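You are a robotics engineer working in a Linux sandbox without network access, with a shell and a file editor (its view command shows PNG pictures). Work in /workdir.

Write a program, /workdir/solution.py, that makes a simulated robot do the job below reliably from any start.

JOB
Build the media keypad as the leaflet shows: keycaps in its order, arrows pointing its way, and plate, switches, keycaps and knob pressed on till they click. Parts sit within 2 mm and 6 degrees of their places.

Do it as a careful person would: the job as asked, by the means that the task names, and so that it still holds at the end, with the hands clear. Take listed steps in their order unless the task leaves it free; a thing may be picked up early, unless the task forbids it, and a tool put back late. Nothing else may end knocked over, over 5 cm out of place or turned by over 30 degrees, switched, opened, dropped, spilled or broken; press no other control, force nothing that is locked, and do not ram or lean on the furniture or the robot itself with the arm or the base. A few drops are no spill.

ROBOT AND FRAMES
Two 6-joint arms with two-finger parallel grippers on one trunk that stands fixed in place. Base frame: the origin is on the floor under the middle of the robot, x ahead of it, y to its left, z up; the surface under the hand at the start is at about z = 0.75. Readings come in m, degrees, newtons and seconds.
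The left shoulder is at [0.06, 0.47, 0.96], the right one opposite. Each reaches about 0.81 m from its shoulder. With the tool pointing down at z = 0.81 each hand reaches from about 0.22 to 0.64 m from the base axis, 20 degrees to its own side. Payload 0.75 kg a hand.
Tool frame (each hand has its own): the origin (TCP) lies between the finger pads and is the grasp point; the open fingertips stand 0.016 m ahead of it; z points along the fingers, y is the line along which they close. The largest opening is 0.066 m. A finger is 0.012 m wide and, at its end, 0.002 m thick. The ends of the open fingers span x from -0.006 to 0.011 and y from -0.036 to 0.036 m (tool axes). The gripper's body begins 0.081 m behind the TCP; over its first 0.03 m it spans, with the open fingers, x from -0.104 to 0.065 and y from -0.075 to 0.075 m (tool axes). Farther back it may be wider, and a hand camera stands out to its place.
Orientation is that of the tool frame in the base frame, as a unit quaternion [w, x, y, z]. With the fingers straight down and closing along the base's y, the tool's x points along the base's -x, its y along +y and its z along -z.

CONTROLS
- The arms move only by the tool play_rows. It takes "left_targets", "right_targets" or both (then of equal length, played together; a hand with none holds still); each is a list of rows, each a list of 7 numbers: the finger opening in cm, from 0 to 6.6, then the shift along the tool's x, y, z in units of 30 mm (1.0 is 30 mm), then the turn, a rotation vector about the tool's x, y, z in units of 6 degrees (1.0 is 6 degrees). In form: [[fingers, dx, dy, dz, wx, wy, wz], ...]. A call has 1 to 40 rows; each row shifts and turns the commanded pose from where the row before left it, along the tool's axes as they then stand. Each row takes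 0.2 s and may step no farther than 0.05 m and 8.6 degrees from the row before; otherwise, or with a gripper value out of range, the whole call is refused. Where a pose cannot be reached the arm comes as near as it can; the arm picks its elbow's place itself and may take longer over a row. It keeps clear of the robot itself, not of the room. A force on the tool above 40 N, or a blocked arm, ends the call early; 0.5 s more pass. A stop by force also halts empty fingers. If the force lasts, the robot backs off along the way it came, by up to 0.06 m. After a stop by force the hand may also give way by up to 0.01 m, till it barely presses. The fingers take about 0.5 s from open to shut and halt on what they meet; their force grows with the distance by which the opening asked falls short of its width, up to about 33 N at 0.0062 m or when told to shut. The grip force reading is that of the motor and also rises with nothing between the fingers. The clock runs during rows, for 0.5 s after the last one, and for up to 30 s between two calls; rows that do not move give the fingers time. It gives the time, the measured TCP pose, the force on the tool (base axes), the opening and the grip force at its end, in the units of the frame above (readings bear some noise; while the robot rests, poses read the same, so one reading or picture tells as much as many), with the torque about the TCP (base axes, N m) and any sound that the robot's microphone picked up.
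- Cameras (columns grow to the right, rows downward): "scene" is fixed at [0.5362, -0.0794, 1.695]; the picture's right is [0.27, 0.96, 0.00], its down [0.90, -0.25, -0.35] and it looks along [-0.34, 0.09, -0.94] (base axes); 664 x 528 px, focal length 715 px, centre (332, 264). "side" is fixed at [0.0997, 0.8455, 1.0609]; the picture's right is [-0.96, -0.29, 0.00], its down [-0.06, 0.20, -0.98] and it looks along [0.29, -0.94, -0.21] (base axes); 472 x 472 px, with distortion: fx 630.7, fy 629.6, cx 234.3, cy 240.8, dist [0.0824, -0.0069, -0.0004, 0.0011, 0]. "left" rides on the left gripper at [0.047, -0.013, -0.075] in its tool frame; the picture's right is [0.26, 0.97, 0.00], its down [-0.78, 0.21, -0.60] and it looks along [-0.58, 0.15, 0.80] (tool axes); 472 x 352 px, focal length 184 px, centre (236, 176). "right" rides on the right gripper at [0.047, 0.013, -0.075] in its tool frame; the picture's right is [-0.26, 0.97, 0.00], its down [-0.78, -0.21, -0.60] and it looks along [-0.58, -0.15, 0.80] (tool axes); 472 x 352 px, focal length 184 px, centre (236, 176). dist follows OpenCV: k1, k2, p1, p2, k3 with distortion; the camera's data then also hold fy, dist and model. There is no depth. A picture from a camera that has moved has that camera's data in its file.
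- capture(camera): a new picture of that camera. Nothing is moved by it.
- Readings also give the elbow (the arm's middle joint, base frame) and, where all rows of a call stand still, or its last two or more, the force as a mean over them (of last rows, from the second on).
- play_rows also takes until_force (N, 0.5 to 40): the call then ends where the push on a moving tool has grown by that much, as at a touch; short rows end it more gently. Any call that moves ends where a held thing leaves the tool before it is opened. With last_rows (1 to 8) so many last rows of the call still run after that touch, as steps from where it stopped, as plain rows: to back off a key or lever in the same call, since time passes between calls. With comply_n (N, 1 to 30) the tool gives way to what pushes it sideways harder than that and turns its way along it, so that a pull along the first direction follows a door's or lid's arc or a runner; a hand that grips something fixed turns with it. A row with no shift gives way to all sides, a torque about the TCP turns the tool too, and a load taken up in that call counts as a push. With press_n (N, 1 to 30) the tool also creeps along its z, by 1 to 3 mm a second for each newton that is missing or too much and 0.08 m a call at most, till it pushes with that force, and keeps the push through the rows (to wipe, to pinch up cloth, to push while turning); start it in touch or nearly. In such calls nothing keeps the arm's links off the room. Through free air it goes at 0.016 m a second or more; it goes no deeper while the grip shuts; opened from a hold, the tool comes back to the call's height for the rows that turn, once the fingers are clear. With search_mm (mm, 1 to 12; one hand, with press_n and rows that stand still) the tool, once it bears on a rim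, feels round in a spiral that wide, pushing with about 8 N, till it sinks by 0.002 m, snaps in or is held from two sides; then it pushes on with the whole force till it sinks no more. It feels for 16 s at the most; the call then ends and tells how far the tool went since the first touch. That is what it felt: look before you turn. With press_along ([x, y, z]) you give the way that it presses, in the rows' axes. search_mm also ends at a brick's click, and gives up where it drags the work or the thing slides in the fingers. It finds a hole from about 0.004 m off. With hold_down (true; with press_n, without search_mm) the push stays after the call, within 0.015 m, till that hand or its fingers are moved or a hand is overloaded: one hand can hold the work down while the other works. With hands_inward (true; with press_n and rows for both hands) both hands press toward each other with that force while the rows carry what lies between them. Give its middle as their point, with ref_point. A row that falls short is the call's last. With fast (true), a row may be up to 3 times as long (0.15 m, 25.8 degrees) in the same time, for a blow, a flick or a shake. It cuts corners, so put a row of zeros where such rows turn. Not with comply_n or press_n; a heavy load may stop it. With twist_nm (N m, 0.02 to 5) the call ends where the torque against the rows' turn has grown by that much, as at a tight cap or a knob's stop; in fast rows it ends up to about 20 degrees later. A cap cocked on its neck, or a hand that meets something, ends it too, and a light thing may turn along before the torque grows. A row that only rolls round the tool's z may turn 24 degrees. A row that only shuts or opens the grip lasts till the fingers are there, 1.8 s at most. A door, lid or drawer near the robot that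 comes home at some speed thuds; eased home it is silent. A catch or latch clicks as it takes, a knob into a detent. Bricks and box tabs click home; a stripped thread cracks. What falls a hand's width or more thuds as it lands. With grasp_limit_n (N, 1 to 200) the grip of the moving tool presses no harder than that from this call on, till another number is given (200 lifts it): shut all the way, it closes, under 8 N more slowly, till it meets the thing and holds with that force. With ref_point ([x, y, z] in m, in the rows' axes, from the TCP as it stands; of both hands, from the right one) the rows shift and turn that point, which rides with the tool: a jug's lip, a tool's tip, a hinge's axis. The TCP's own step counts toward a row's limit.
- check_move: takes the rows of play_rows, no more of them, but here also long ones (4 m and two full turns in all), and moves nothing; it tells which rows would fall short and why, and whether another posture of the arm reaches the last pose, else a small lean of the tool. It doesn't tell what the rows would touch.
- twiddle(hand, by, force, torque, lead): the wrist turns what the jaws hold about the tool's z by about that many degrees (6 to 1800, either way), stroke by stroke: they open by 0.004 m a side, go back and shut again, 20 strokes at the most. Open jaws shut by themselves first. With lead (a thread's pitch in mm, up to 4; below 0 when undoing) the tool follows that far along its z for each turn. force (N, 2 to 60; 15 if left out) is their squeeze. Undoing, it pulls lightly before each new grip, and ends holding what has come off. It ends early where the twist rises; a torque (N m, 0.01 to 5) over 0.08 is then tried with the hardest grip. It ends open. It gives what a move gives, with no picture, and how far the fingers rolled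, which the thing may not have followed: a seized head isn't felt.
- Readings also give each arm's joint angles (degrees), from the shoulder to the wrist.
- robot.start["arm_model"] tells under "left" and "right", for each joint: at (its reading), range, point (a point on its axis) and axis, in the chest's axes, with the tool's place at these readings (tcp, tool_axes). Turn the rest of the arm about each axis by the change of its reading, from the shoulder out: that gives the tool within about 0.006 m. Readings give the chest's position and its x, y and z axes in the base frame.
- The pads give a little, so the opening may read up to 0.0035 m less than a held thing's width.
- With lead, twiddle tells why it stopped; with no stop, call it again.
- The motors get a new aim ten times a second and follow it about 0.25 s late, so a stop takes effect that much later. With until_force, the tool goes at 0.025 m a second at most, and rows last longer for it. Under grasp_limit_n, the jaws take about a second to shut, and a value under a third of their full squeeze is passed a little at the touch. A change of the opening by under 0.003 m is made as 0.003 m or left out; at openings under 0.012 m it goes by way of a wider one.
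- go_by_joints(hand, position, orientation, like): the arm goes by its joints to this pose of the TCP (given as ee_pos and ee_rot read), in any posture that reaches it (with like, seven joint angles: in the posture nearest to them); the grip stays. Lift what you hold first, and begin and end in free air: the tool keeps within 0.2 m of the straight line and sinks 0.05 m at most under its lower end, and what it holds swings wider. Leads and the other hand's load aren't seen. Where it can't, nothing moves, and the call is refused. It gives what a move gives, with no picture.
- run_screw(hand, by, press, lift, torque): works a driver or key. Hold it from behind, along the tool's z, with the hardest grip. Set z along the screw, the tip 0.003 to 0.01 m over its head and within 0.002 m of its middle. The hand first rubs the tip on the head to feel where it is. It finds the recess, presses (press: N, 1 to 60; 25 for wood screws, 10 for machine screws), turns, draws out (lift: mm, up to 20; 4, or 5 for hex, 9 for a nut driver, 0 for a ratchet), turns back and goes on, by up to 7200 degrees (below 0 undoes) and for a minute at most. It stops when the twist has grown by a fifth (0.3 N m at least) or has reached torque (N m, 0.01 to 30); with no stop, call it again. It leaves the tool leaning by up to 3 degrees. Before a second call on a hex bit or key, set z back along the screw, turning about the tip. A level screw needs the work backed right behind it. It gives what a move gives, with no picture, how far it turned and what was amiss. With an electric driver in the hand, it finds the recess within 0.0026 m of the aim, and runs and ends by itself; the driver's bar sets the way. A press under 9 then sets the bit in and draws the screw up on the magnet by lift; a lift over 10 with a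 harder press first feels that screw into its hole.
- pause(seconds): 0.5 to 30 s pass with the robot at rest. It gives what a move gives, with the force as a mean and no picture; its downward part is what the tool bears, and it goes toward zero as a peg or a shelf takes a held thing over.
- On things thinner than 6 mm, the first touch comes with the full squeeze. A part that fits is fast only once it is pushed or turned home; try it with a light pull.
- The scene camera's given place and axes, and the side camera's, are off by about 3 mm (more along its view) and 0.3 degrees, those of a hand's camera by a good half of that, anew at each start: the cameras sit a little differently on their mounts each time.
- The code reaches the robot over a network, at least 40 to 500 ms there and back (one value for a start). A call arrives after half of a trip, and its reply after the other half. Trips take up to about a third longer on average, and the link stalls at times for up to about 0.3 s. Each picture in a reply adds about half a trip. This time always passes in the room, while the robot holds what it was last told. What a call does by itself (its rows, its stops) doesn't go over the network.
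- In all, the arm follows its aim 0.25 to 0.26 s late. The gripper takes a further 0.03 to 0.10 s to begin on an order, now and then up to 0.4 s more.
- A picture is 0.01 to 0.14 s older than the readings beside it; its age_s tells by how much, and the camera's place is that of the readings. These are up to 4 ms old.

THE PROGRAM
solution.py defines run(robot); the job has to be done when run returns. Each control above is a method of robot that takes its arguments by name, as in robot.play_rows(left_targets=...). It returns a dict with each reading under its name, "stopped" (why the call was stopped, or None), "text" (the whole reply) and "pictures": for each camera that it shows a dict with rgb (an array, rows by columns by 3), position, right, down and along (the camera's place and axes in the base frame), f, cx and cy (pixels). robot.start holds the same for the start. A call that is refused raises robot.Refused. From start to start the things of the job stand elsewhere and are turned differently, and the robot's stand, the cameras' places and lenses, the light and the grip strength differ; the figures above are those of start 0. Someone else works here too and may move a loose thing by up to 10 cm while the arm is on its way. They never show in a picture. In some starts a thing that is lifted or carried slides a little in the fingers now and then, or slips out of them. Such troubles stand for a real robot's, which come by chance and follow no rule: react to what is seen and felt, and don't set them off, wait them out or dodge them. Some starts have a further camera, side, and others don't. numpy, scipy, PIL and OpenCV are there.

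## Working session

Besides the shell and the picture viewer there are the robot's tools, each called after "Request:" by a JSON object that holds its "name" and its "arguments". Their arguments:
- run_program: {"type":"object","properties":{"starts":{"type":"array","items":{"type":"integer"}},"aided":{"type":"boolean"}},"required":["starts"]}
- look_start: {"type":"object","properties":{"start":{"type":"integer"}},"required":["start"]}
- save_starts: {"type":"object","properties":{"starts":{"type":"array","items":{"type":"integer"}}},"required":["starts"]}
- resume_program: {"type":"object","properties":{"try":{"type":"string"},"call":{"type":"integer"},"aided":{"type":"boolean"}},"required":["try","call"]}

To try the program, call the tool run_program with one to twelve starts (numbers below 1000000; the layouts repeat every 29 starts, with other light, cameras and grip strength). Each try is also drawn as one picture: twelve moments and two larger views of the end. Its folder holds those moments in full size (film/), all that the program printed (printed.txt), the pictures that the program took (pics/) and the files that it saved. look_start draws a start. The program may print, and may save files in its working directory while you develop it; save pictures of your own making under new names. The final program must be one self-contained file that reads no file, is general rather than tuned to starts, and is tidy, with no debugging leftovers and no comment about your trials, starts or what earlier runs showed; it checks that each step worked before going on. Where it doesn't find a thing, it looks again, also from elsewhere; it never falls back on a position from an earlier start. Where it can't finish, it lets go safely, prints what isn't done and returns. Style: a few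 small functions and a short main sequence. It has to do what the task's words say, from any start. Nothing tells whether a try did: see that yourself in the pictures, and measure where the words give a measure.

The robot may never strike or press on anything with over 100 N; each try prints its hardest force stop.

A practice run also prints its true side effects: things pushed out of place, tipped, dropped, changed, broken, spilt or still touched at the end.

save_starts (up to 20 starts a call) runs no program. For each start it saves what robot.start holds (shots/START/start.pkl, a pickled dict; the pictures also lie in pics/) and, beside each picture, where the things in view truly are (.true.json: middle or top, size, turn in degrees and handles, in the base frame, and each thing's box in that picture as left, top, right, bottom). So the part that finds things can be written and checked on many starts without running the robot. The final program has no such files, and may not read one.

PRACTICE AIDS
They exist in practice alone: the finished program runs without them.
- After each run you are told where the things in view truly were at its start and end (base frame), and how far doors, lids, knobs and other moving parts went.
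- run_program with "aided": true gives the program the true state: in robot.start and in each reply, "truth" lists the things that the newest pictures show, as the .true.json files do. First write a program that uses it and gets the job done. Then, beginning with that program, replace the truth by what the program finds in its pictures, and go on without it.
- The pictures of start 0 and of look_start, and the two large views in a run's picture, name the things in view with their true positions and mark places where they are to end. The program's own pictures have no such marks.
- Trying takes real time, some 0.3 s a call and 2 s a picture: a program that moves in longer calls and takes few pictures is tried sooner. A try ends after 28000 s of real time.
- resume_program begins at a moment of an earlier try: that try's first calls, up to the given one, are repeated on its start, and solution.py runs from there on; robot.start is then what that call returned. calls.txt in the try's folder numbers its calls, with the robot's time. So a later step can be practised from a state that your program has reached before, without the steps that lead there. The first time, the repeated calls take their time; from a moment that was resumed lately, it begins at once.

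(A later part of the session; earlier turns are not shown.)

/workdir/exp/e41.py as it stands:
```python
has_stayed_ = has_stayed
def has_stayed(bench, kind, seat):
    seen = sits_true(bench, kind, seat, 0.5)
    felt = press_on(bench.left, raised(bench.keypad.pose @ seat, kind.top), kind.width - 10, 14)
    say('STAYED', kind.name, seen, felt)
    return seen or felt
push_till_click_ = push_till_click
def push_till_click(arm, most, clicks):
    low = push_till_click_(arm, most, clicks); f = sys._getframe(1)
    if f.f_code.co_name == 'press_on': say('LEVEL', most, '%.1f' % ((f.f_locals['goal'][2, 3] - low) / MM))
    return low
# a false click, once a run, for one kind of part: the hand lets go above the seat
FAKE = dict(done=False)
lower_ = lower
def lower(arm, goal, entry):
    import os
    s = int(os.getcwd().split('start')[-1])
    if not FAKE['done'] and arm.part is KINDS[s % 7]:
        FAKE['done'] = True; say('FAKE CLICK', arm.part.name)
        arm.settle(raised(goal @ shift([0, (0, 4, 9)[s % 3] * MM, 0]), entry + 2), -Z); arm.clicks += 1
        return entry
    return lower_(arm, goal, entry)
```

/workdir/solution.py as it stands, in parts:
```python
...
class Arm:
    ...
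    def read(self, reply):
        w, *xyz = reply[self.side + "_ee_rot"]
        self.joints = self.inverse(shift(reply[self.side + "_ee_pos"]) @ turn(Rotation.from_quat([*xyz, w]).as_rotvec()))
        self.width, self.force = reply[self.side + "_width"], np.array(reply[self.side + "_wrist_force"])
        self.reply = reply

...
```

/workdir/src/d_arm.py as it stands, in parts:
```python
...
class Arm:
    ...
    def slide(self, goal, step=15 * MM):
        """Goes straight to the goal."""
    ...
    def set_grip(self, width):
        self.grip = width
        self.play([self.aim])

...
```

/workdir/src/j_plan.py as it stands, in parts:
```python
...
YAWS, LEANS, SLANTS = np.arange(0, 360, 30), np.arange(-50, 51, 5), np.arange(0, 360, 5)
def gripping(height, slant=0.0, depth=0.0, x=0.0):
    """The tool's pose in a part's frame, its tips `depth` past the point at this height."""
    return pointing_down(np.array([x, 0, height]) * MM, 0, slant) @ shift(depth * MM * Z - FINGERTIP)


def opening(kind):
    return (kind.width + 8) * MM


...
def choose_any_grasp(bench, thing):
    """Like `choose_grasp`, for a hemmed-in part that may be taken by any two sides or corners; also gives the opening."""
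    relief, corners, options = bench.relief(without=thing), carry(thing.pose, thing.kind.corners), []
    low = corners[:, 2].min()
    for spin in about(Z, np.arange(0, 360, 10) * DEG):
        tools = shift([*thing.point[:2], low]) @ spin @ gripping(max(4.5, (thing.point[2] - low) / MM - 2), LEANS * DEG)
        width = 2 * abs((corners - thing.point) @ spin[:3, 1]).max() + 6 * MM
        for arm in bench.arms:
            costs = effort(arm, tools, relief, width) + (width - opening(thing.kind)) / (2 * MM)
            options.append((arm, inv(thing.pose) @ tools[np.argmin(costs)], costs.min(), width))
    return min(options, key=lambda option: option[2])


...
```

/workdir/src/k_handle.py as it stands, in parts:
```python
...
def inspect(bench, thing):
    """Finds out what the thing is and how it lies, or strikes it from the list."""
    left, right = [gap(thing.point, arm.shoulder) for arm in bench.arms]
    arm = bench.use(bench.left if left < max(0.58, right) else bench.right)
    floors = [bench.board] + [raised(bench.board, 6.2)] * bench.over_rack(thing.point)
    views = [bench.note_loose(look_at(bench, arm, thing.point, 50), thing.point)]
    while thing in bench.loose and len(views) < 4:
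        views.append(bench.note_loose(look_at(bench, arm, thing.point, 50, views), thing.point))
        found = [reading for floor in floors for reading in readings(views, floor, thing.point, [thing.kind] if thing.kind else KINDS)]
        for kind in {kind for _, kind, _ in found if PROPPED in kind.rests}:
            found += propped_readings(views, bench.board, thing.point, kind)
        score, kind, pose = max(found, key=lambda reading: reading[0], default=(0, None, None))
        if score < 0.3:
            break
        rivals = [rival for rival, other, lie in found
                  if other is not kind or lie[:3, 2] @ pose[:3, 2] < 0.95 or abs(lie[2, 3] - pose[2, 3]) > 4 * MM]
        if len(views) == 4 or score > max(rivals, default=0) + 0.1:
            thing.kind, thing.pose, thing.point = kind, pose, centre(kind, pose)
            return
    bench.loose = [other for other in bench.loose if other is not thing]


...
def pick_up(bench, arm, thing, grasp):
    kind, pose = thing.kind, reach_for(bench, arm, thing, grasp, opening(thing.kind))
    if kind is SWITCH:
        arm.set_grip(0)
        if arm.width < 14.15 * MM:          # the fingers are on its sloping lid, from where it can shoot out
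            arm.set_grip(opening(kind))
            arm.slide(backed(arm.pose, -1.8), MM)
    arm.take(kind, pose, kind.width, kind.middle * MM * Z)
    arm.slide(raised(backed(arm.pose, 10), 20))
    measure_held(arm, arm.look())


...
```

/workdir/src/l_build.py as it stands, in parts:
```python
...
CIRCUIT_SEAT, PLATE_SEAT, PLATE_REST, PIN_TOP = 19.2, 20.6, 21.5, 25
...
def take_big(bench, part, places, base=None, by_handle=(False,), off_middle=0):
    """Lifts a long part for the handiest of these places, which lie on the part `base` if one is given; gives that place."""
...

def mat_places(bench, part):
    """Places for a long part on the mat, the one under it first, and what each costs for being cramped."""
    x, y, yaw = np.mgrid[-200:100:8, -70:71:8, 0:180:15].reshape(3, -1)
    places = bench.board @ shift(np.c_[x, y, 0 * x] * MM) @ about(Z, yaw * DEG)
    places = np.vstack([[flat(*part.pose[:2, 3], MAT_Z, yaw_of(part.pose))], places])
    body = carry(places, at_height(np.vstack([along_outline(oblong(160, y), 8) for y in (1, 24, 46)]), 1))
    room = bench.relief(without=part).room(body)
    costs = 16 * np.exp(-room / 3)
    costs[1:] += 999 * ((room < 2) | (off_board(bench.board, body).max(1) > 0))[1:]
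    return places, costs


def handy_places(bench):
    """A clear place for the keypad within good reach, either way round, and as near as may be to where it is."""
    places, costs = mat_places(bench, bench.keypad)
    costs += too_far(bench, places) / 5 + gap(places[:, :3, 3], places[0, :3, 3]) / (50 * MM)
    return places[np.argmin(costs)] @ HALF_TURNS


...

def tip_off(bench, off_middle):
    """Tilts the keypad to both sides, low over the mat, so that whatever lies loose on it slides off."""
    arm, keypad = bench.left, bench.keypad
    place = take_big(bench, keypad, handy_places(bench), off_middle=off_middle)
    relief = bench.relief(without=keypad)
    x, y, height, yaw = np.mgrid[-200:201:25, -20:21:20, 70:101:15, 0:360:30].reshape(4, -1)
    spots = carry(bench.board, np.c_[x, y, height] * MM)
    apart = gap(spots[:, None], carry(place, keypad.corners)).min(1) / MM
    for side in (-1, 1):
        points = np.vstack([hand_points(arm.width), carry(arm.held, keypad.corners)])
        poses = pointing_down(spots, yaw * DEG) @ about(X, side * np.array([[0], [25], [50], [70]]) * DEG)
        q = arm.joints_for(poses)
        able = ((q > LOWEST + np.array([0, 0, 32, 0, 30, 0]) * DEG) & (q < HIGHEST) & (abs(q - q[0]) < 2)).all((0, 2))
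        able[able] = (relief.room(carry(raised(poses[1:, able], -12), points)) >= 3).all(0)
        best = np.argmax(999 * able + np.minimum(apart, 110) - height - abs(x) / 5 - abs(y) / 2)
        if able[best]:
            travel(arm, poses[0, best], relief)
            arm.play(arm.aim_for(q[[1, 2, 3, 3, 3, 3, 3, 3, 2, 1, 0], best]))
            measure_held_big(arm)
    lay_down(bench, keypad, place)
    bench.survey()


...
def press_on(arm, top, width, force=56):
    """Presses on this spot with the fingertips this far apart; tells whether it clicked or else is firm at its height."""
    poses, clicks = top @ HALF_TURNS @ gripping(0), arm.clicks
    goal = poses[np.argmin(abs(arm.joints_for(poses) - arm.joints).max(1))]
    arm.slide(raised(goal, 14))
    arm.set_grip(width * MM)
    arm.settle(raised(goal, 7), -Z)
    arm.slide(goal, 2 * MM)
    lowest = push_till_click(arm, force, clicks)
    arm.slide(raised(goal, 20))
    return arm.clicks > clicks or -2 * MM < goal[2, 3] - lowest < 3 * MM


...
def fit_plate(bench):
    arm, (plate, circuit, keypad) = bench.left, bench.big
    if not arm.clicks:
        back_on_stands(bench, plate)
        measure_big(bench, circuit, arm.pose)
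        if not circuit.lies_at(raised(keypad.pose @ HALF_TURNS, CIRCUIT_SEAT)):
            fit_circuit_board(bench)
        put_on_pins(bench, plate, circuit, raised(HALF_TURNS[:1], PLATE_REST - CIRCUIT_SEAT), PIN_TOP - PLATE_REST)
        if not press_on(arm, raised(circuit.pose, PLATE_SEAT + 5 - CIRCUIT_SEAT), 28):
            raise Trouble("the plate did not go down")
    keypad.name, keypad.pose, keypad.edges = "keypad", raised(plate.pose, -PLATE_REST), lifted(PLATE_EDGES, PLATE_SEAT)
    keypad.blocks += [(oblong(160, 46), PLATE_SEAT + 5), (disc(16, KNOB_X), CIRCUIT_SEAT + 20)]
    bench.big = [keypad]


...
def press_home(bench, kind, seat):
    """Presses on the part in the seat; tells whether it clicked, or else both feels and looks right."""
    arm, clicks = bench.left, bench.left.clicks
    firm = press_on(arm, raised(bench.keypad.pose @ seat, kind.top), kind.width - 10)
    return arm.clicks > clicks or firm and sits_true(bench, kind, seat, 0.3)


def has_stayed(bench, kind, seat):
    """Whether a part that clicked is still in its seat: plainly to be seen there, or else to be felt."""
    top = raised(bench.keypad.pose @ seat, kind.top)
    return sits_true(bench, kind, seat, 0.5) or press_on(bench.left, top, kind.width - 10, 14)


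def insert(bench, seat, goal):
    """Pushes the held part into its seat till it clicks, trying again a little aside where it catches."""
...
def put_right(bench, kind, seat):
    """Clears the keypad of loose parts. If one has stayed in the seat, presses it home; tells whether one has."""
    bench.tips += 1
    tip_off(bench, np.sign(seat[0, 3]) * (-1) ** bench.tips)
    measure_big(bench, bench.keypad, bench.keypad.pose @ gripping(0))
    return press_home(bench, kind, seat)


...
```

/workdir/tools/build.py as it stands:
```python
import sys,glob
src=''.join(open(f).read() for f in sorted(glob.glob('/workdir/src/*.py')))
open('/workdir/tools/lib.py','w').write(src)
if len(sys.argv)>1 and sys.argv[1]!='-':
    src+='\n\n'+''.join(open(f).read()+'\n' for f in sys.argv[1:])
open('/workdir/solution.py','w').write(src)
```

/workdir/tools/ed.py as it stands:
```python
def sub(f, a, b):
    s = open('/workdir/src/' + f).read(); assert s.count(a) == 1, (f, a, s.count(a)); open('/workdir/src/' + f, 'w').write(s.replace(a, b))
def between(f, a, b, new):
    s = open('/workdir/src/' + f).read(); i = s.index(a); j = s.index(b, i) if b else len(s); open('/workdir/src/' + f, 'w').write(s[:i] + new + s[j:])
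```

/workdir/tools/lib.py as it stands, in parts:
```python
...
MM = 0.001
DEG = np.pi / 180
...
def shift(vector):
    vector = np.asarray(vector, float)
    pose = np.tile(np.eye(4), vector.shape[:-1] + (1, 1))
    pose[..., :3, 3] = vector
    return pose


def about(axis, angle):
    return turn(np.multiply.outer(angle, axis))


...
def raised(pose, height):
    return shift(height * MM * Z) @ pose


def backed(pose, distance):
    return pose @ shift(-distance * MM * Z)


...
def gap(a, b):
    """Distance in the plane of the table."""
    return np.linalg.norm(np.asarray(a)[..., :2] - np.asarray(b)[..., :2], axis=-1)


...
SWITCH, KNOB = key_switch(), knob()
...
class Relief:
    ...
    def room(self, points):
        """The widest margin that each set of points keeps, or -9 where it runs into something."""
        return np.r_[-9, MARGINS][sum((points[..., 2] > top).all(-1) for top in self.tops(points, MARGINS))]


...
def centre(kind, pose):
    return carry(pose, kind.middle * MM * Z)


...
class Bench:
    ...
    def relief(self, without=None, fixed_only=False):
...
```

```bash
cd /workdir && cp -r src bak/src_098 && cd tools && cat > /tmp/edit1.py <<'EOF'
import sys; sys.path.insert(0, '/workdir/tools')
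from ed import *
sub('k_handle.py', '''    if kind is SWITCH:
        arm.set_grip(0)
        if arm.width < 14.15 * MM:          # the fingers are on its sloping lid, from where it can shoot out
            arm.set_grip(opening(kind))
            arm.slide(backed(arm.pose, -1.8), MM)
''', '''    first = arm.pose
    for deeper in (1.8, 3.3, 4.8) * (kind is SWITCH):
        arm.set_grip(0)
        if arm.width > 14.25 * MM:          # else the fingers are on its sloping lid, from where it can shoot out
            break
        arm.set_grip(opening(kind))
        arm.slide(backed(first, -deeper), MM)
''')
sub('k_handle.py', '''            thing.kind, thing.pose, thing.point = kind, pose, centre(kind, pose)
''', '''            thing.kind, thing.pose, thing.point = kind, pose, centre(kind, pose)
            bench.loose = [other for other in bench.loose if other is thing or gap(other.point, thing.point) > 8 * MM]
''')
sub('j_plan.py', '''    for spin in about(Z, np.arange(0, 360, 10) * DEG):
        tools = shift([*thing.point[:2], low]) @ spin @ gripping(max(4.5, (thing.point[2] - low) / MM - 2), LEANS * DEG)
''', '''    height = max(4.5, (thing.point[2] - low) / MM - 2)
    for spin, (higher, fault) in itertools.product(about(Z, np.arange(0, 360, 10) * DEG), ((0, 0), (3.5, 60))):
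        tools = shift([*thing.point[:2], low]) @ spin @ gripping(height + higher, LEANS * DEG)
''')
sub('j_plan.py', "(width - opening(thing.kind)) / (2 * MM)\n", "(width - opening(thing.kind)) / (2 * MM) + fault\n")
sub('l_build.py', '''def mat_places(bench, part):
    """Places for a long part on the mat, the one under it first, and what each costs for being cramped."""
''', '''def mat_places(bench, part, relief):
    """Places for a long part on the mat, the one under it first, and what each costs for being cramped."""
''')
sub('l_build.py', "    room = bench.relief(without=part).room(body)\n", "    room = relief.room(body)\n")
sub('l_build.py', '''def handy_places(bench):
    """A clear place for the keypad within good reach, either way round, and as near as may be to where it is."""
    places, costs = mat_places(bench, bench.keypad)
''', '''def handy_places(bench, elsewhere=False):
    """A clear place for the keypad within good reach, either way round, and as near as may be to where it is."""
    places, costs = mat_places(bench, bench.keypad, bench.relief(without=None if elsewhere else bench.keypad))
''')
sub('l_build.py', '''def tip_off(bench, off_middle):
    """Tilts the keypad to both sides, low over the mat, so that whatever lies loose on it slides off."""
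    arm, keypad = bench.left, bench.keypad
    place = take_big(bench, keypad, handy_places(bench), off_middle=off_middle)
''', '''def tip_off(bench, off_middle, elsewhere):
    """Tilts the keypad to both sides, low over the mat, so that whatever lies loose on it slides off."""
    arm, keypad = bench.left, bench.keypad
    place = take_big(bench, keypad, handy_places(bench, elsewhere), off_middle=off_middle)
''')
sub('l_build.py', '''    tip_off(bench, np.sign(seat[0, 3]) * (-1) ** bench.tips)
''', '''    tip_off(bench, np.sign(seat[0, 3]) * (-1) ** bench.tips, elsewhere=bench.tips > 1)      # the part may lie under it
''')
sub('l_build.py', '''fingertips this far apart; tells whether it clicked or else is firm at its height."""''', '''fingertips this far apart; gives how many mm they sank below it, or 0 if it clicked."""''')
sub('l_build.py', "    return arm.clicks > clicks or -2 * MM < goal[2, 3] - lowest < 3 * MM\n", "    return 0 if arm.clicks > clicks else (goal[2, 3] - lowest) / MM\n")
sub('l_build.py', "        if not press_on(arm, raised(circuit.pose, PLATE_SEAT + 5 - CIRCUIT_SEAT), 28):", "        if not -2 < press_on(arm, raised(circuit.pose, PLATE_SEAT + 5 - CIRCUIT_SEAT), 28) < 3:")
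sub('l_build.py', "    firm = press_on(arm, raised(bench.keypad.pose @ seat, kind.top), kind.width - 10)\n", "    firm = -2 < press_on(arm, raised(bench.keypad.pose @ seat, kind.top), kind.width - 10) < 3\n")
sub('l_build.py', "or press_on(bench.left, top, kind.width - 10, 14)\n", "or -6 < press_on(bench.left, top, kind.width - 10, 14) < 3\n")
EOF
python3 /tmp/edit1.py && cd .. && grep -n "mat_places\|handy_places" src/*.py && diff -r bak/src_098 src | head -120
```

```text
src/l_build.py:145:def mat_places(bench, part, relief):
src/l_build.py:157:def handy_places(bench, elsewhere=False):
src/l_build.py:159:    places, costs = mat_places(bench, bench.keypad, bench.relief(without=None if elsewhere else bench.keypad))
src/l_build.py:167:        places = handy_places(bench)
src/l_build.py:175:    place = take_big(bench, keypad, handy_places(bench, elsewhere), off_middle=off_middle)
diff -r bak/src_098/j_plan.py src/j_plan.py
116,117c116,118
<     for spin in about(Z, np.arange(0, 360, 10) * DEG):
<         tools = shift([*thing.point[:2], low]) @ spin @ gripping(max(4.5, (thing.point[2] - low) / MM - 2), LEANS * DEG)
---
>     height = max(4.5, (thing.point[2] - low) / MM - 2)
>     for spin, (higher, fault) in itertools.product(about(Z, np.arange(0, 360, 10) * DEG), ((0, 0), (3.5, 60))):
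>         tools = shift([*thing.point[:2], low]) @ spin @ gripping(height + higher, LEANS * DEG)
120c121
<             costs = effort(arm, tools, relief, width) + (width - opening(thing.kind)) / (2 * MM)
---
>             costs = effort(arm, tools, relief, width) + (width - opening(thing.kind)) / (2 * MM) + fault
diff -r bak/src_098/k_handle.py src/k_handle.py
36a37
>             bench.loose = [other for other in bench.loose if other is thing or gap(other.point, thing.point) > 8 * MM]
103c104,105
<     if kind is SWITCH:
---
>     first = arm.pose
>     for deeper in (1.8, 3.3, 4.8) * (kind is SWITCH):
105,107c107,110
<         if arm.width < 14.15 * MM:          # the fingers are on its sloping lid, from where it can shoot out
<             arm.set_grip(opening(kind))
<             arm.slide(backed(arm.pose, -1.8), MM)
---
>         if arm.width > 14.25 * MM:          # else the fingers are on its sloping lid, from where it can shoot out
>             break
>         arm.set_grip(opening(kind))
>         arm.slide(backed(first, -deeper), MM)
diff -r bak/src_098/l_build.py src/l_build.py
145c145
< def mat_places(bench, part):
---
> def mat_places(bench, part, relief):
151c151
<     room = bench.relief(without=part).room(body)
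---
>     room = relief.room(body)
157c157
< def handy_places(bench):
---
> def handy_places(bench, elsewhere=False):
159c159
<     places, costs = mat_places(bench, bench.keypad)
---
>     places, costs = mat_places(bench, bench.keypad, bench.relief(without=None if elsewhere else bench.keypad))
172c172
< def tip_off(bench, off_middle):
---
> def tip_off(bench, off_middle, elsewhere):
175c175
<     place = take_big(bench, keypad, handy_places(bench), off_middle=off_middle)
---
>     place = take_big(bench, keypad, handy_places(bench, elsewhere), off_middle=off_middle)
225c225
<     """Presses on this spot with the fingertips this far apart; tells whether it clicked or else is firm at its height."""
---
>     """Presses on this spot with the fingertips this far apart; gives how many mm they sank below it, or 0 if it clicked."""
234c234
<     return arm.clicks > clicks or -2 * MM < goal[2, 3] - lowest < 3 * MM
---
>     return 0 if arm.clicks > clicks else (goal[2, 3] - lowest) / MM
255c255
<         if not press_on(arm, raised(circuit.pose, PLATE_SEAT + 5 - CIRCUIT_SEAT), 28):
---
>         if not -2 < press_on(arm, raised(circuit.pose, PLATE_SEAT + 5 - CIRCUIT_SEAT), 28) < 3:
304c304
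<     firm = press_on(arm, raised(bench.keypad.pose @ seat, kind.top), kind.width - 10)
---
>     firm = -2 < press_on(arm, raised(bench.keypad.pose @ seat, kind.top), kind.width - 10) < 3
311c311
<     return sits_true(bench, kind, seat, 0.5) or press_on(bench.left, top, kind.width - 10, 14)
---
>     return sits_true(bench, kind, seat, 0.5) or -6 < press_on(bench.left, top, kind.width - 10, 14) < 3
336c336
<     tip_off(bench, np.sign(seat[0, 3]) * (-1) ** bench.tips)
---
>     tip_off(bench, np.sign(seat[0, 3]) * (-1) ** bench.tips, elsewhere=bench.tips > 1)      # the part may lie under it
```

```bash
cd /workdir && sed -e 's/felt = press_on(bench.left, raised(bench.keypad.pose @ seat, kind.top), kind.width - 10, 14)/felt = seen or -6 < press_on(bench.left, raised(bench.keypad.pose @ seat, kind.top), kind.width - 10, 14) < 3/' -e 's/(0, 4, 9)\[s % 3\]/(7, -9, 9)[s % 3]/' exp/e41.py > exp/e42.py && python3 tools/build.py exp/trace.py exp/e42.py && python3 -c "import ast;ast.parse(open('solution.py').read())"
```

```text
(no output)
```

Request:
{"name": "run_program", "arguments": {"starts": [485,488,490,492,493,494,495,496,497,498,499,500], "aided": true}}

```text
start 485: the program ran to its end; ended at 1654 s after 1118 calls; force stops 0; side effects: none; picture: runs/099_start485/film.png
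truly, at the start (base frame, m): keypad case middle [0.39, 0.032, 0.774], turned 139.0 degrees; keypad circuit board middle [0.484, 0.207, 0.779], turned -90.0 degrees; switch plate middle [0.394, 0.207, 0.771], turned -90.0 degrees; key switch middle [0.522, -0.212, 0.768], turned -40.0 degrees; key switch middle [0.454, -0.085, 0.768], turned -66.0 degrees; key switch middle [0.346, -0.069, 0.768], turned -150.0 degrees; key switch middle [0.406, -0.147, 0.768], turned 176.0 degrees; key switch middle [0.359, -0.192, 0.768], turned -112.0 degrees; keycap middle [0.538, -0.269, 0.765], turned -36.0 degrees; keycap middle [0.488, -0.195, 0.765], turned -5.0 degrees; keycap middle [0.452, -0.275, 0.765], turned -75.0 degrees; keycap middle [0.404, -0.278, 0.765], turned 106.0 degrees; keycap middle [0.532, -0.17, 0.765], turned -12.0 degrees; knurled knob middle [0.425, -0.209, 0.769], turned -148.0 degrees; project board middle [0.439, 0.012, 0.759], turned -90.0 degrees; leaflet middle [0.668, 0.01, 0.883], turned -90.0 degrees
truly, at the end (base frame, m): keypad case middle [0.414, 0.199, 0.774], turned 1.0 degrees; keypad circuit board middle [0.413, 0.199, 0.79], turned 1.0 degrees; switch plate middle [0.414, 0.199, 0.784], turned 1.0 degrees; key switch middle [0.379, 0.198, 0.789], turned 1.0 degrees; key switch middle [0.436, 0.199, 0.789], turned 91.0 degrees; key switch middle [0.417, 0.199, 0.789], turned 1.0 degrees; key switch middle [0.398, 0.198, 0.789], turned -179.0 degrees; key switch middle [0.36, 0.198, 0.789], turned -89.0 degrees; keycap middle [0.36, 0.198, 0.797], turned 1.0 degrees; keycap middle [0.379, 0.198, 0.797], turned 2.0 degrees; keycap middle [0.398, 0.198, 0.797], turned 1.0 degrees; keycap middle [0.417, 0.199, 0.797], turned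 -179.0 degrees; keycap middle [0.436, 0.199, 0.797], turned -177.0 degrees; knurled knob middle [0.465, 0.2, 0.796], turned -138.0 degrees; ruler middle [0.348, 0.492, 0.751], turned -88.0 degrees; power resistor middle [0.429, 0.586, 0.758], turned -86.0 degrees
#728 the green keycap is not fast in its seat
end #1118

start 488: the program ran to its end; ended at 2173 s after 1329 calls; force stops 0; side effects: none; picture: runs/099_start488/film.png
truly, at the start (base frame, m): keypad case middle [0.438, 0.12, 0.774], turned 12.0 degrees; keypad circuit board middle [0.491, 0.255, 0.779], turned -92.0 degrees; switch plate middle [0.401, 0.258, 0.771], turned -92.0 degrees; key switch middle [0.321, 0.103, 0.758], turned 161.0 degrees; key switch middle [0.421, 0.022, 0.768], turned -138.0 degrees; key switch middle [0.452, -0.153, 0.768], turned 88.0 degrees; key switch middle [0.408, -0.026, 0.768], turned -38.0 degrees; key switch middle [0.349, -0.06, 0.768], turned 107.0 degrees; keycap middle [0.381, 0.038, 0.765], turned -180.0 degrees; keycap middle [0.373, -0.218, 0.765], turned 102.0 degrees; keycap middle [0.405, -0.263, 0.754], turned 55.0 degrees; keycap middle [0.487, -0.134, 0.765], turned 112.0 degrees; keycap middle [0.344, -0.122, 0.765], turned -132.0 degrees; knurled knob middle [0.315, -0.198, 0.76], turned 85.0 degrees; project board middle [0.439, 0.062, 0.759], turned -92.0 degrees; leaflet middle [0.668, 0.06, 0.883], turned -90.0 degrees
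truly, at the end (base frame, m): keypad case middle [0.437, 0.122, 0.774], turned 10.0 degrees; keypad circuit board middle [0.436, 0.122, 0.79], turned 10.0 degrees; switch plate middle [0.437, 0.122, 0.784], turned 10.0 degrees; key switch middle [0.383, 0.113, 0.789], turned 10.0 degrees; key switch middle [0.402, 0.116, 0.789], turned -170.0 degrees; key switch middle [0.44, 0.123, 0.789], turned 99.0 degrees; key switch middle [0.421, 0.119, 0.789], turned 9.0 degrees; key switch middle [0.459, 0.126, 0.789], turned 100.0 degrees; keycap middle [0.383, 0.113, 0.797], turned 10.0 degrees; keycap middle [0.402, 0.116, 0.797], turned 10.0 degrees; keycap middle [0.421, 0.119, 0.797], turned 10.0 degrees; keycap middle [0.44, 0.123, 0.797], turned 100.0 degrees; keycap middle [0.459, 0.126, 0.797], turned -79.0 degrees; knurled knob middle [0.487, 0.131, 0.796], turned 124.0 degrees; ruler middle [0.347, 0.538, 0.751], turned -89.0 degrees; steel parts dish middle [0.48, 0.46, 0.771], turned 0.0 degrees
#934 the red keycap is not fast in its seat
end #1329

start 490: the program ran to its end; ended at 1256 s after 919 calls; force stops 0; side effects: none; picture: runs/099_start490/film.png
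truly, at the start (base frame, m): keypad case middle [0.477, 0.254, 0.774], turned 175.0 degrees; keypad circuit board middle [0.535, 0.405, 0.779], turned -90.0 degrees; switch plate middle [0.445, 0.405, 0.771], turned -90.0 degrees; key switch middle [0.531, -0.047, 0.768], turned 80.0 degrees; key switch middle [0.542, 0.084, 0.768], turned 123.0 degrees; key switch middle [0.523, -0.114, 0.757], turned 145.0 degrees; key switch middle [0.503, 0.114, 0.768], turned -52.0 degrees; key switch middle [0.483, 0.154, 0.768], turned -178.0 degrees; keycap middle [0.399, 0.004, 0.765], turned -127.0 degrees; keycap middle [0.521, 0.041, 0.765], turned 29.0 degrees; keycap middle [0.422, 0.167, 0.765], turned 74.0 degrees; keycap middle [0.623, -0.032, 0.754], turned 96.0 degrees; keycap middle [0.59, 0.092, 0.765], turned 25.0 degrees; knurled knob middle [0.465, -0.044, 0.769], turned 178.0 degrees; project board middle [0.49, 0.21, 0.759], turned -90.0 degrees; leaflet middle [0.718, 0.21, 0.883], turned -90.0 degrees
truly, at the end (base frame, m): keypad case middle [0.475, 0.254, 0.774], turned 175.0 degrees; keypad circuit board middle [0.475, 0.254, 0.79], turned 175.0 degrees; switch plate middle [0.475, 0.254, 0.784], turned 175.0 degrees; key switch middle [0.472, 0.254, 0.789], turned 175.0 degrees; key switch middle [0.453, 0.256, 0.789], turned 85.0 degrees; key switch middle [0.529, 0.249, 0.789], turned -4.0 degrees; key switch middle [0.51, 0.251, 0.789], turned 85.0 degrees; key switch middle [0.491, 0.252, 0.789], turned 85.0 degrees; keycap middle [0.529, 0.249, 0.797], turned 175.0 degrees; keycap middle [0.51, 0.251, 0.797], turned 176.0 degrees; keycap middle [0.491, 0.252, 0.797], turned 175.0 degrees; keycap middle [0.472, 0.254, 0.797], turned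 -5.0 degrees; keycap middle [0.453, 0.256, 0.797], turned -94.0 degrees; knurled knob middle [0.423, 0.258, 0.796], turned 16.0 degrees; ruler middle [0.393, 0.695, 0.751], turned -91.0 degrees; steel parts dish middle [0.529, 0.604, 0.771], turned 7.0 degrees
end #919

start 492: the program ran to its end; ended at 952 s after 753 calls; force stops 0; side effects: none; picture: runs/099_start492/film.png
truly, at the start (base frame, m): keypad case middle [0.445, 0.21, 0.774], turned -90.0 degrees; keypad circuit board middle [0.435, 0.405, 0.779], turned -90.0 degrees; switch plate middle [0.345, 0.405, 0.771], turned -90.0 degrees; key switch middle [0.3, 0.111, 0.768], turned 109.0 degrees; key switch middle [0.266, -0.018, 0.757], turned 148.0 degrees; key switch middle [0.455, 0.001, 0.768], turned -61.0 degrees; key switch middle [0.392, 0.159, 0.768], turned -14.0 degrees; key switch middle [0.292, 0.035, 0.768], turned 9.0 degrees; keycap middle [0.483, -0.055, 0.765], turned -93.0 degrees; keycap middle [0.51, 0.016, 0.754], turned -13.0 degrees; keycap middle [0.37, 0.118, 0.765], turned 114.0 degrees; keycap middle [0.494, 0.079, 0.765], turned -133.0 degrees; keycap middle [0.339, 0.156, 0.765], turned 82.0 degrees; knurled knob middle [0.396, -0.068, 0.769], turned -27.0 degrees; leaflet middle [0.618, 0.21, 0.883], turned -90.0 degrees; project board middle [0.39, 0.21, 0.759], turned -90.0 degrees
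truly, at the end (base frame, m): keypad case middle [0.44, 0.212, 0.774], turned -90.0 degrees; keypad circuit board middle [0.44, 0.212, 0.79], turned 90.0 degrees; switch plate middle [0.44, 0.212, 0.784], turned 90.0 degrees; key switch middle [0.44, 0.234, 0.789], turned -180.0 degrees; key switch middle [0.44, 0.177, 0.789], turned -90.0 degrees; key switch middle [0.44, 0.158, 0.789], turned 180.0 degrees; key switch middle [0.44, 0.196, 0.789], turned 89.0 degrees; key switch middle [0.44, 0.215, 0.789], turned -90.0 degrees; keycap middle [0.44, 0.158, 0.797], turned 89.0 degrees; keycap middle [0.44, 0.177, 0.797], turned 90.0 degrees; keycap middle [0.44, 0.196, 0.797], turned 89.0 degrees; keycap middle [0.44, 0.215, 0.797], turned 179.0 degrees; keycap middle [0.44, 0.234, 0.797], turned 89.0 degrees; knurled knob middle [0.44, 0.264, 0.796], turned -84.0 degrees; ruler middle [0.3, 0.69, 0.751], turned -87.0 degrees; steel parts dish middle [0.43, 0.61, 0.771], turned 0.0 degrees
#497 the green keycap is not fast in its seat
end #753

start 493: the program ran to its end; ended at 1506 s after 959 calls; force stops 0; side effects: none; picture: runs/099_start493/film.png
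truly, at the start (base frame, m): keypad case middle [0.351, 0.094, 0.774], turned 3.0 degrees; keypad circuit board middle [0.385, 0.255, 0.779], turned -90.0 degrees; switch plate middle [0.295, 0.255, 0.771], turned -90.0 degrees; key switch middle [0.256, -0.157, 0.768], turned -98.0 degrees; key switch middle [0.247, 0.016, 0.768], turned 154.0 degrees; key switch middle [0.226, 0.127, 0.757], turned 175.0 degrees; key switch middle [0.223, -0.247, 0.757], turned 48.0 degrees; key switch middle [0.462, -0.039, 0.757], turned 90.0 degrees; keycap middle [0.415, -0.104, 0.765], turned 30.0 degrees; keycap middle [0.416, -0.053, 0.765], turned -170.0 degrees; keycap middle [0.349, -0.014, 0.765], turned 167.0 degrees; keycap middle [0.436, 0.017, 0.765], turned 20.0 degrees; keycap middle [0.229, -0.044, 0.762], turned -109.0 degrees; knurled knob middle [0.309, -0.234, 0.769], turned -143.0 degrees; project board middle [0.34, 0.06, 0.759], turned -90.0 degrees; leaflet middle [0.568, 0.06, 0.883], turned -90.0 degrees
truly, at the end (base frame, m): keypad case middle [0.349, 0.097, 0.774], turned 4.0 degrees; keypad circuit board middle [0.349, 0.097, 0.79], turned -176.0 degrees; switch plate middle [0.349, 0.097, 0.784], turned -176.0 degrees; key switch middle [0.327, 0.096, 0.789], turned -86.0 degrees; key switch middle [0.384, 0.1, 0.789], turned -86.0 degrees; key switch middle [0.403, 0.101, 0.789], turned -175.0 degrees; keycap middle [0.403, 0.101, 0.797], turned -176.0 degrees; keycap middle [0.384, 0.1, 0.797], turned -175.0 degrees; keycap middle [0.365, 0.098, 0.797], turned -176.0 degrees; keycap middle [0.346, 0.097, 0.797], turned -85.0 degrees; keycap middle [0.327, 0.096, 0.797], turned -85.0 degrees; knurled knob middle [0.297, 0.094, 0.796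], turned -105.0 degrees; ruler middle [0.25, 0.538, 0.751], turned -91.0 degrees; steel parts dish middle [0.388, 0.449, 0.771], turned 1.0 degrees; power resistor middle [0.326, 0.64, 0.758], turned -81.0 degrees; power resistor middle [0.37, 0.641, 0.758], turned -86.0 degrees
#630 the yellow keycap is not fast in its seat
end #959

start 494: the program ran to its end; ended at 1600 s after 1078 calls; force stops 0; side effects: none; picture: runs/099_start494/film.png
truly, at the start (base frame, m): keypad case middle [0.3, 0.072, 0.774], turned -148.0 degrees; keypad circuit board middle [0.385, 0.24, 0.779], turned -89.0 degrees; switch plate middle [0.295, 0.238, 0.771], turned -89.0 degrees; key switch middle [0.407, 0.004, 0.768], turned 7.0 degrees; key switch middle [0.221, -0.102, 0.757], turned -63.0 degrees; key switch middle [0.214, -0.15, 0.757], turned 74.0 degrees; key switch middle [0.338, -0.176, 0.768], turned -44.0 degrees; key switch middle [0.219, -0.195, 0.757], turned 7.0 degrees; keycap middle [0.372, -0.232, 0.765], turned -52.0 degrees; keycap middle [0.28, -0.238, 0.765], turned 123.0 degrees; keycap middle [0.363, -0.08, 0.765], turned 19.0 degrees; keycap middle [0.386, -0.176, 0.765], turned 87.0 degrees; keycap middle [0.43, -0.065, 0.765], turned -160.0 degrees; knurled knob middle [0.36, -0.023, 0.769], turned 42.0 degrees; project board middle [0.345, 0.044, 0.759], turned -89.0 degrees; leaflet middle [0.568, 0.06, 0.883], turned -90.0 degrees
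truly, at the end (base frame, m): keypad case middle [0.298, 0.074, 0.774], turned -148.0 degrees; keypad circuit board middle [0.298, 0.074, 0.79], turned 32.0 degrees; switch plate middle [0.298, 0.074, 0.784], turned 32.0 degrees; key switch middle [0.269, 0.055, 0.789], turned 122.0 degrees; key switch middle [0.253, 0.045, 0.789], turned -148.0 degrees; key switch middle [0.317, 0.086, 0.789], turned 32.0 degrees; key switch middle [0.301, 0.076, 0.789], turned -58.0 degrees; key switch middle [0.285, 0.066, 0.789], turned -58.0 degrees; keycap middle [0.253, 0.045, 0.797], turned 32.0 degrees; keycap middle [0.269, 0.055, 0.797], turned 31.0 degrees; keycap middle [0.285, 0.066, 0.797], turned 31.0 degrees; keycap middle [0.301, 0.076, 0.797], turned -149.0 degrees; keycap middle [0.317, 0.086, 0.797], turned -147.0 degrees; knurled knob middle [0.342, 0.102, 0.796], turned -15.0 degrees; ruler middle [0.26, 0.548, 0.751], turned -91.0 degrees; steel parts dish middle [0.381, 0.459, 0.771], turned 7.0 degrees
#867 the white keycap is not fast in its seat
end #1078

start 495: the program ran to its end; ended at 1443 s after 1033 calls; force stops 0; side effects: none; picture: runs/099_start495/film.png
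truly, at the start (base frame, m): keypad case middle [0.453, 0.142, 0.774], turned -100.0 degrees; keypad circuit board middle [0.435, 0.355, 0.779], turned -90.0 degrees; switch plate middle [0.345, 0.355, 0.771], turned -90.0 degrees; key switch middle [0.491, -0.04, 0.768], turned -176.0 degrees; key switch middle [0.272, -0.104, 0.757], turned 23.0 degrees; key switch middle [0.27, -0.009, 0.757], turned 169.0 degrees; key switch middle [0.337, -0.157, 0.757], turned 146.0 degrees; key switch middle [0.428, 0.029, 0.768], turned -14.0 degrees; keycap middle [0.26, -0.063, 0.754], turned 179.0 degrees; keycap middle [0.446, -0.098, 0.765], turned 44.0 degrees; keycap middle [0.305, 0.113, 0.765], turned -90.0 degrees; keycap middle [0.365, -0.101, 0.765], turned 93.0 degrees; keycap middle [0.395, -0.057, 0.765], turned 43.0 degrees; knurled knob middle [0.506, -0.137, 0.763], turned 84.0 degrees; project board middle [0.39, 0.16, 0.759], turned -90.0 degrees; leaflet middle [0.618, 0.16, 0.883], turned -90.0 degrees
truly, at the end (base frame, m): keypad case middle [0.45, 0.143, 0.774], turned -101.0 degrees; keypad circuit board middle [0.449, 0.143, 0.79], turned 79.0 degrees; switch plate middle [0.45, 0.143, 0.784], turned 79.0 degrees; key switch middle [0.447, 0.127, 0.789], turned 79.0 degrees; key switch middle [0.44, 0.089, 0.789], turned -101.0 degrees; key switch middle [0.443, 0.108, 0.789], turned 169.0 degrees; key switch middle [0.454, 0.164, 0.789], turned 79.0 degrees; key switch middle [0.45, 0.146, 0.789], turned -11.0 degrees; keycap middle [0.44, 0.089, 0.797], turned 79.0 degrees; keycap middle [0.443, 0.108, 0.797], turned 79.0 degrees; keycap middle [0.447, 0.127, 0.797], turned 79.0 degrees; keycap middle [0.45, 0.146, 0.797], turned 79.0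 degrees; keycap middle [0.462, 0.162, 0.796], turned -101.0 degrees; knurled knob middle [0.459, 0.194, 0.796], turned -127.0 degrees; steel parts dish middle [0.43, 0.56, 0.771], turned 0.0 degrees; ruler middle [0.297, 0.702, 0.751], turned -92.0 degrees
end #1033

start 496: the program ran to its end; ended at 1825 s after 1339 calls; force stops 0; side effects: none; picture: runs/099_start496/film.png
truly, at the start (base frame, m): keypad case middle [0.339, 0.229, 0.774], turned -67.0 degrees; keypad circuit board middle [0.373, 0.41, 0.779], turned -88.0 degrees; switch plate middle [0.283, 0.407, 0.771], turned -88.0 degrees; key switch middle [0.467, -0.039, 0.757], turned -176.0 degrees; key switch middle [0.359, -0.07, 0.768], turned -19.0 degrees; key switch middle [0.419, -0.12, 0.757], turned 163.0 degrees; key switch middle [0.256, -0.113, 0.757], turned -57.0 degrees; key switch middle [0.445, 0.072, 0.768], turned -71.0 degrees; keycap middle [0.366, 0.107, 0.765], turned -8.0 degrees; keycap middle [0.242, 0.08, 0.765], turned -108.0 degrees; keycap middle [0.258, 0.165, 0.765], turned -49.0 degrees; keycap middle [0.253, -0.013, 0.765], turned 115.0 degrees; keycap middle [0.426, 0.031, 0.765], turned -123.0 degrees; knurled knob middle [0.35, 0.061, 0.769], turned 172.0 degrees; leaflet middle [0.568, 0.21, 0.883], turned -90.0 degrees; project board middle [0.336, 0.214, 0.759], turned -88.0 degrees
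truly, at the end (base frame, m): keypad case middle [0.391, 0.265, 0.774], turned -73.0 degrees; keypad circuit board middle [0.391, 0.265, 0.79], turned -73.0 degrees; switch plate middle [0.391, 0.265, 0.784], turned -73.0 degrees; key switch middle [0.375, 0.317, 0.789], turned 17.0 degrees; key switch middle [0.392, 0.262, 0.789], turned -73.0 degrees; key switch middle [0.387, 0.28, 0.789], turned -73.0 degrees; key switch middle [0.381, 0.298, 0.789], turned 17.0 degrees; key switch middle [0.398, 0.244, 0.789], turned 18.0 degrees; keycap middle [0.375, 0.317, 0.797], turned -73.0 degrees; keycap middle [0.381, 0.298, 0.797], turned -72.0 degrees; keycap middle [0.387, 0.28, 0.797], turned -73.0 degrees; keycap middle [0.392, 0.262, 0.797], turned -163.0 degrees; keycap middle [0.398, 0.244, 0.797], turned -72.0 degrees; knurled knob middle [0.406, 0.216, 0.796], turned 85.0 degrees; steel parts dish middle [0.38, 0.61, 0.771], turned 0.0 degrees; ruler middle [0.237, 0.691, 0.751], turned -90.0 degrees
#740 the red keycap is not fast in its seat
#889 a red keycap is missing
#1070 the knob is not fast in its seat
#1191 a knob is missing
end #1339

start 497: the program ran to its end; ended at 1662 s after 978 calls; force stops 0; side effects: none; picture: runs/099_start497/film.png
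truly, at the start (base frame, m): keypad case middle [0.408, 0.062, 0.774], turned 32.0 degrees; keypad circuit board middle [0.425, 0.269, 0.779], turned -88.0 degrees; switch plate middle [0.335, 0.265, 0.771], turned -88.0 degrees; key switch middle [0.289, -0.067, 0.768], turned 174.0 degrees; key switch middle [0.312, -0.191, 0.768], turned 168.0 degrees; key switch middle [0.481, -0.1, 0.768], turned 12.0 degrees; key switch middle [0.49, -0.211, 0.768], turned -9.0 degrees; key switch middle [0.498, -0.144, 0.768], turned -90.0 degrees; keycap middle [0.435, -0.038, 0.765], turned 72.0 degrees; keycap middle [0.376, -0.053, 0.765], turned -61.0 degrees; keycap middle [0.417, -0.102, 0.765], turned 46.0 degrees; keycap middle [0.443, -0.247, 0.754], turned 8.0 degrees; keycap middle [0.492, -0.061, 0.765], turned 30.0 degrees; knurled knob middle [0.37, -0.243, 0.76], turned 1.0 degrees; project board middle [0.387, 0.072, 0.759], turned -88.0 degrees; precision screwdriver middle [0.623, -0.222, 0.756], turned -6.0 degrees
truly, at the end (base frame, m): keypad case middle [0.407, 0.064, 0.774], turned 32.0 degrees; keypad circuit board middle [0.407, 0.064, 0.79], turned -148.0 degrees; switch plate middle [0.407, 0.064, 0.784], turned -148.0 degrees; key switch middle [0.42, 0.072, 0.789], turned 122.0 degrees; key switch middle [0.404, 0.062, 0.789], turned -58.0 degrees; key switch middle [0.452, 0.092, 0.789], turned -58.0 degrees; key switch middle [0.388, 0.052, 0.789], turned 32.0 degrees; key switch middle [0.436, 0.082, 0.789], turned -149.0 degrees; keycap middle [0.452, 0.092, 0.797], turned -149.0 degrees; keycap middle [0.436, 0.082, 0.797], turned -148.0 degrees; keycap middle [0.42, 0.072, 0.797], turned -149.0 degrees; keycap middle [0.404,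 0.062, 0.797], turned -59.0 degrees; keycap middle [0.388, 0.052, 0.797], turned 32.0 degrees; knurled knob middle [0.363, 0.036, 0.796], turned 169.0 degrees; ruler middle [0.311, 0.572, 0.751], turned -93.0 degrees; steel parts dish middle [0.43, 0.46, 0.771], turned 0.0 degrees
end #978

start 498: the program ran to its end; ended at 1639 s after 1175 calls; force stops 0; side effects: none; picture: runs/099_start498/film.png
truly, at the start (base frame, m): keypad case middle [0.48, 0.098, 0.774], turned 157.0 degrees; keypad circuit board middle [0.535, 0.305, 0.779], turned -90.0 degrees; switch plate middle [0.445, 0.305, 0.771], turned -90.0 degrees; key switch middle [0.402, -0.136, 0.768], turned 61.0 degrees; key switch middle [0.572, -0.202, 0.757], turned 43.0 degrees; key switch middle [0.391, -0.028, 0.768], turned 148.0 degrees; key switch middle [0.588, -0.054, 0.768], turned 33.0 degrees; key switch middle [0.586, 0.071, 0.768], turned -84.0 degrees; keycap middle [0.5, -0.12, 0.765], turned -90.0 degrees; keycap middle [0.474, -0.01, 0.765], turned 151.0 degrees; keycap middle [0.391, -0.065, 0.765], turned -109.0 degrees; keycap middle [0.484, -0.169, 0.765], turned 69.0 degrees; keycap middle [0.574, -0.011, 0.765], turned -173.0 degrees; knurled knob middle [0.512, -0.056, 0.769], turned 2.0 degrees; project board middle [0.49, 0.11, 0.759], turned -90.0 degrees; leaflet middle [0.717, 0.111, 0.883], turned -90.0 degrees
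truly, at the end (base frame, m): keypad case middle [0.454, 0.148, 0.774], turned -136.0 degrees; keypad circuit board middle [0.454, 0.148, 0.79], turned 44.0 degrees; switch plate middle [0.454, 0.148, 0.784], turned 44.0 degrees; key switch middle [0.457, 0.15, 0.789], turned -46.0 degrees; key switch middle [0.415, 0.111, 0.789], turned -136.0 degrees; key switch middle [0.47, 0.163, 0.789], turned -136.0 degrees; key switch middle [0.443, 0.137, 0.789], turned -47.0 degrees; key switch middle [0.429, 0.124, 0.789], turned 134.0 degrees; keycap middle [0.415, 0.111, 0.797], turned 44.0 degrees; keycap middle [0.429, 0.124, 0.797], turned 43.0 degrees; keycap middle [0.443, 0.137, 0.797], turned 44.0 degrees; keycap middle [0.457, 0.15, 0.797], turned 133.0 degrees; keycap middle [0.47, 0.163, 0.797], turned 44.0 degrees; knurled knob middle [0.491, 0.184, 0.796], turned 114.0 degrees; ruler middle [0.395, 0.623, 0.751], turned -89.0 degrees; power resistor middle [0.478, 0.66, 0.758], turned -82.0 degrees
#714 the blue keycap is not fast in its seat
end #1175

start 499: the program ran to its end; ended at 1762 s after 1180 calls; force stops 0; side effects: none; picture: runs/099_start499/film.png
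truly, at the start (base frame, m): keypad case middle [0.361, 0.129, 0.774], turned 174.0 degrees; keypad circuit board middle [0.385, 0.255, 0.779], turned -90.0 degrees; switch plate middle [0.295, 0.255, 0.771], turned -90.0 degrees; key switch middle [0.238, -0.094, 0.768], turned -22.0 degrees; key switch middle [0.213, -0.158, 0.757], turned -7.0 degrees; key switch middle [0.239, 0.018, 0.768], turned -154.0 degrees; key switch middle [0.437, -0.187, 0.768], turned -46.0 degrees; key switch middle [0.262, -0.198, 0.768], turned -73.0 degrees; keycap middle [0.387, -0.221, 0.765], turned 140.0 degrees; keycap middle [0.442, -0.065, 0.765], turned 162.0 degrees; keycap middle [0.311, -0.091, 0.765], turned 66.0 degrees; keycap middle [0.303, 0.027, 0.765], turned 156.0 degrees; keycap middle [0.344, 0.029, 0.765], turned -78.0 degrees; knurled knob middle [0.407, -0.044, 0.769], turned 93.0 degrees; project board middle [0.34, 0.06, 0.759], turned -90.0 degrees; leaflet middle [0.568, 0.06, 0.883], turned -90.0 degrees
truly, at the end (base frame, m): keypad case middle [0.361, 0.13, 0.774], turned 175.0 degrees; keypad circuit board middle [0.361, 0.13, 0.79], turned 175.0 degrees; switch plate middle [0.361, 0.13, 0.784], turned 175.0 degrees; key switch middle [0.339, 0.132, 0.789], turned 85.0 degrees; key switch middle [0.415, 0.125, 0.789], turned 85.0 degrees; key switch middle [0.358, 0.13, 0.789], turned -5.0 degrees; key switch middle [0.377, 0.128, 0.789], turned 175.0 degrees; key switch middle [0.396, 0.127, 0.789], turned -95.0 degrees; keycap middle [0.415, 0.125, 0.797], turned 175.0 degrees; keycap middle [0.396, 0.127, 0.797], turned 175.0 degrees; keycap middle [0.377, 0.128, 0.797], turned 174.0 degrees; keycap middle [0.358, 0.13, 0.797], turned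 -5.0 degrees; keycap middle [0.339, 0.132, 0.797], turned -94.0 degrees; knurled knob middle [0.309, 0.135, 0.796], turned 107.0 degrees; steel parts dish middle [0.372, 0.449, 0.771], turned 1.0 degrees; ruler middle [0.242, 0.589, 0.751], turned -91.0 degrees
#639 the green keycap is not fast in its seat
#850 a green keycap is missing
end #1180

start 500: the program ran to its end; ended at 1362 s after 966 calls; force stops 0; side effects: none; picture: runs/099_start500/film.png
truly, at the start (base frame, m): keypad case middle [0.435, 0.08, 0.774], turned 15.0 degrees; keypad circuit board middle [0.485, 0.255, 0.779], turned -90.0 degrees; switch plate middle [0.395, 0.255, 0.771], turned -90.0 degrees; key switch middle [0.483, 0.008, 0.768], turned 9.0 degrees; key switch middle [0.429, -0.207, 0.768], turned 143.0 degrees; key switch middle [0.476, -0.167, 0.768], turned 74.0 degrees; key switch middle [0.511, -0.041, 0.768], turned 164.0 degrees; key switch middle [0.42, -0.014, 0.768], turned 117.0 degrees; keycap middle [0.56, -0.099, 0.754], turned 0.0 degrees; keycap middle [0.46, -0.103, 0.765], turned -54.0 degrees; keycap middle [0.532, 0.009, 0.765], turned 21.0 degrees; keycap middle [0.497, -0.265, 0.754], turned -58.0 degrees; keycap middle [0.343, -0.085, 0.765], turned 69.0 degrees; knurled knob middle [0.385, -0.221, 0.769], turned 117.0 degrees; project board middle [0.44, 0.06, 0.759], turned -90.0 degrees; leaflet middle [0.668, 0.06, 0.883], turned -90.0 degrees
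truly, at the end (base frame, m): keypad case middle [0.416, 0.093, 0.774], turned -134.0 degrees; keypad circuit board middle [0.416, 0.094, 0.79], turned -134.0 degrees; switch plate middle [0.416, 0.093, 0.784], turned -134.0 degrees; key switch middle [0.441, 0.119, 0.789], turned -44.0 degrees; key switch middle [0.414, 0.091, 0.789], turned -134.0 degrees; key switch middle [0.401, 0.077, 0.789], turned 137.0 degrees; key switch middle [0.428, 0.105, 0.789], turned -44.0 degrees; key switch middle [0.454, 0.132, 0.789], turned -134.0 degrees; keycap middle [0.454, 0.132, 0.797], turned -134.0 degrees; keycap middle [0.441, 0.119, 0.797], turned -134.0 degrees; keycap middle [0.433, 0.099, 0.796], turned -134.0 degrees; keycap middle [0.414, 0.091, 0.797], turned -134.0 degrees; keycap middle [0.401, 0.077, 0.797], turned -45.0 degrees; knurled knob middle [0.38, 0.056, 0.796], turned 129.0 degrees; ruler middle [0.357, 0.577, 0.751], turned -89.0 degrees; steel parts dish middle [0.471, 0.446, 0.771], turned 0.0 degrees
end #966
```

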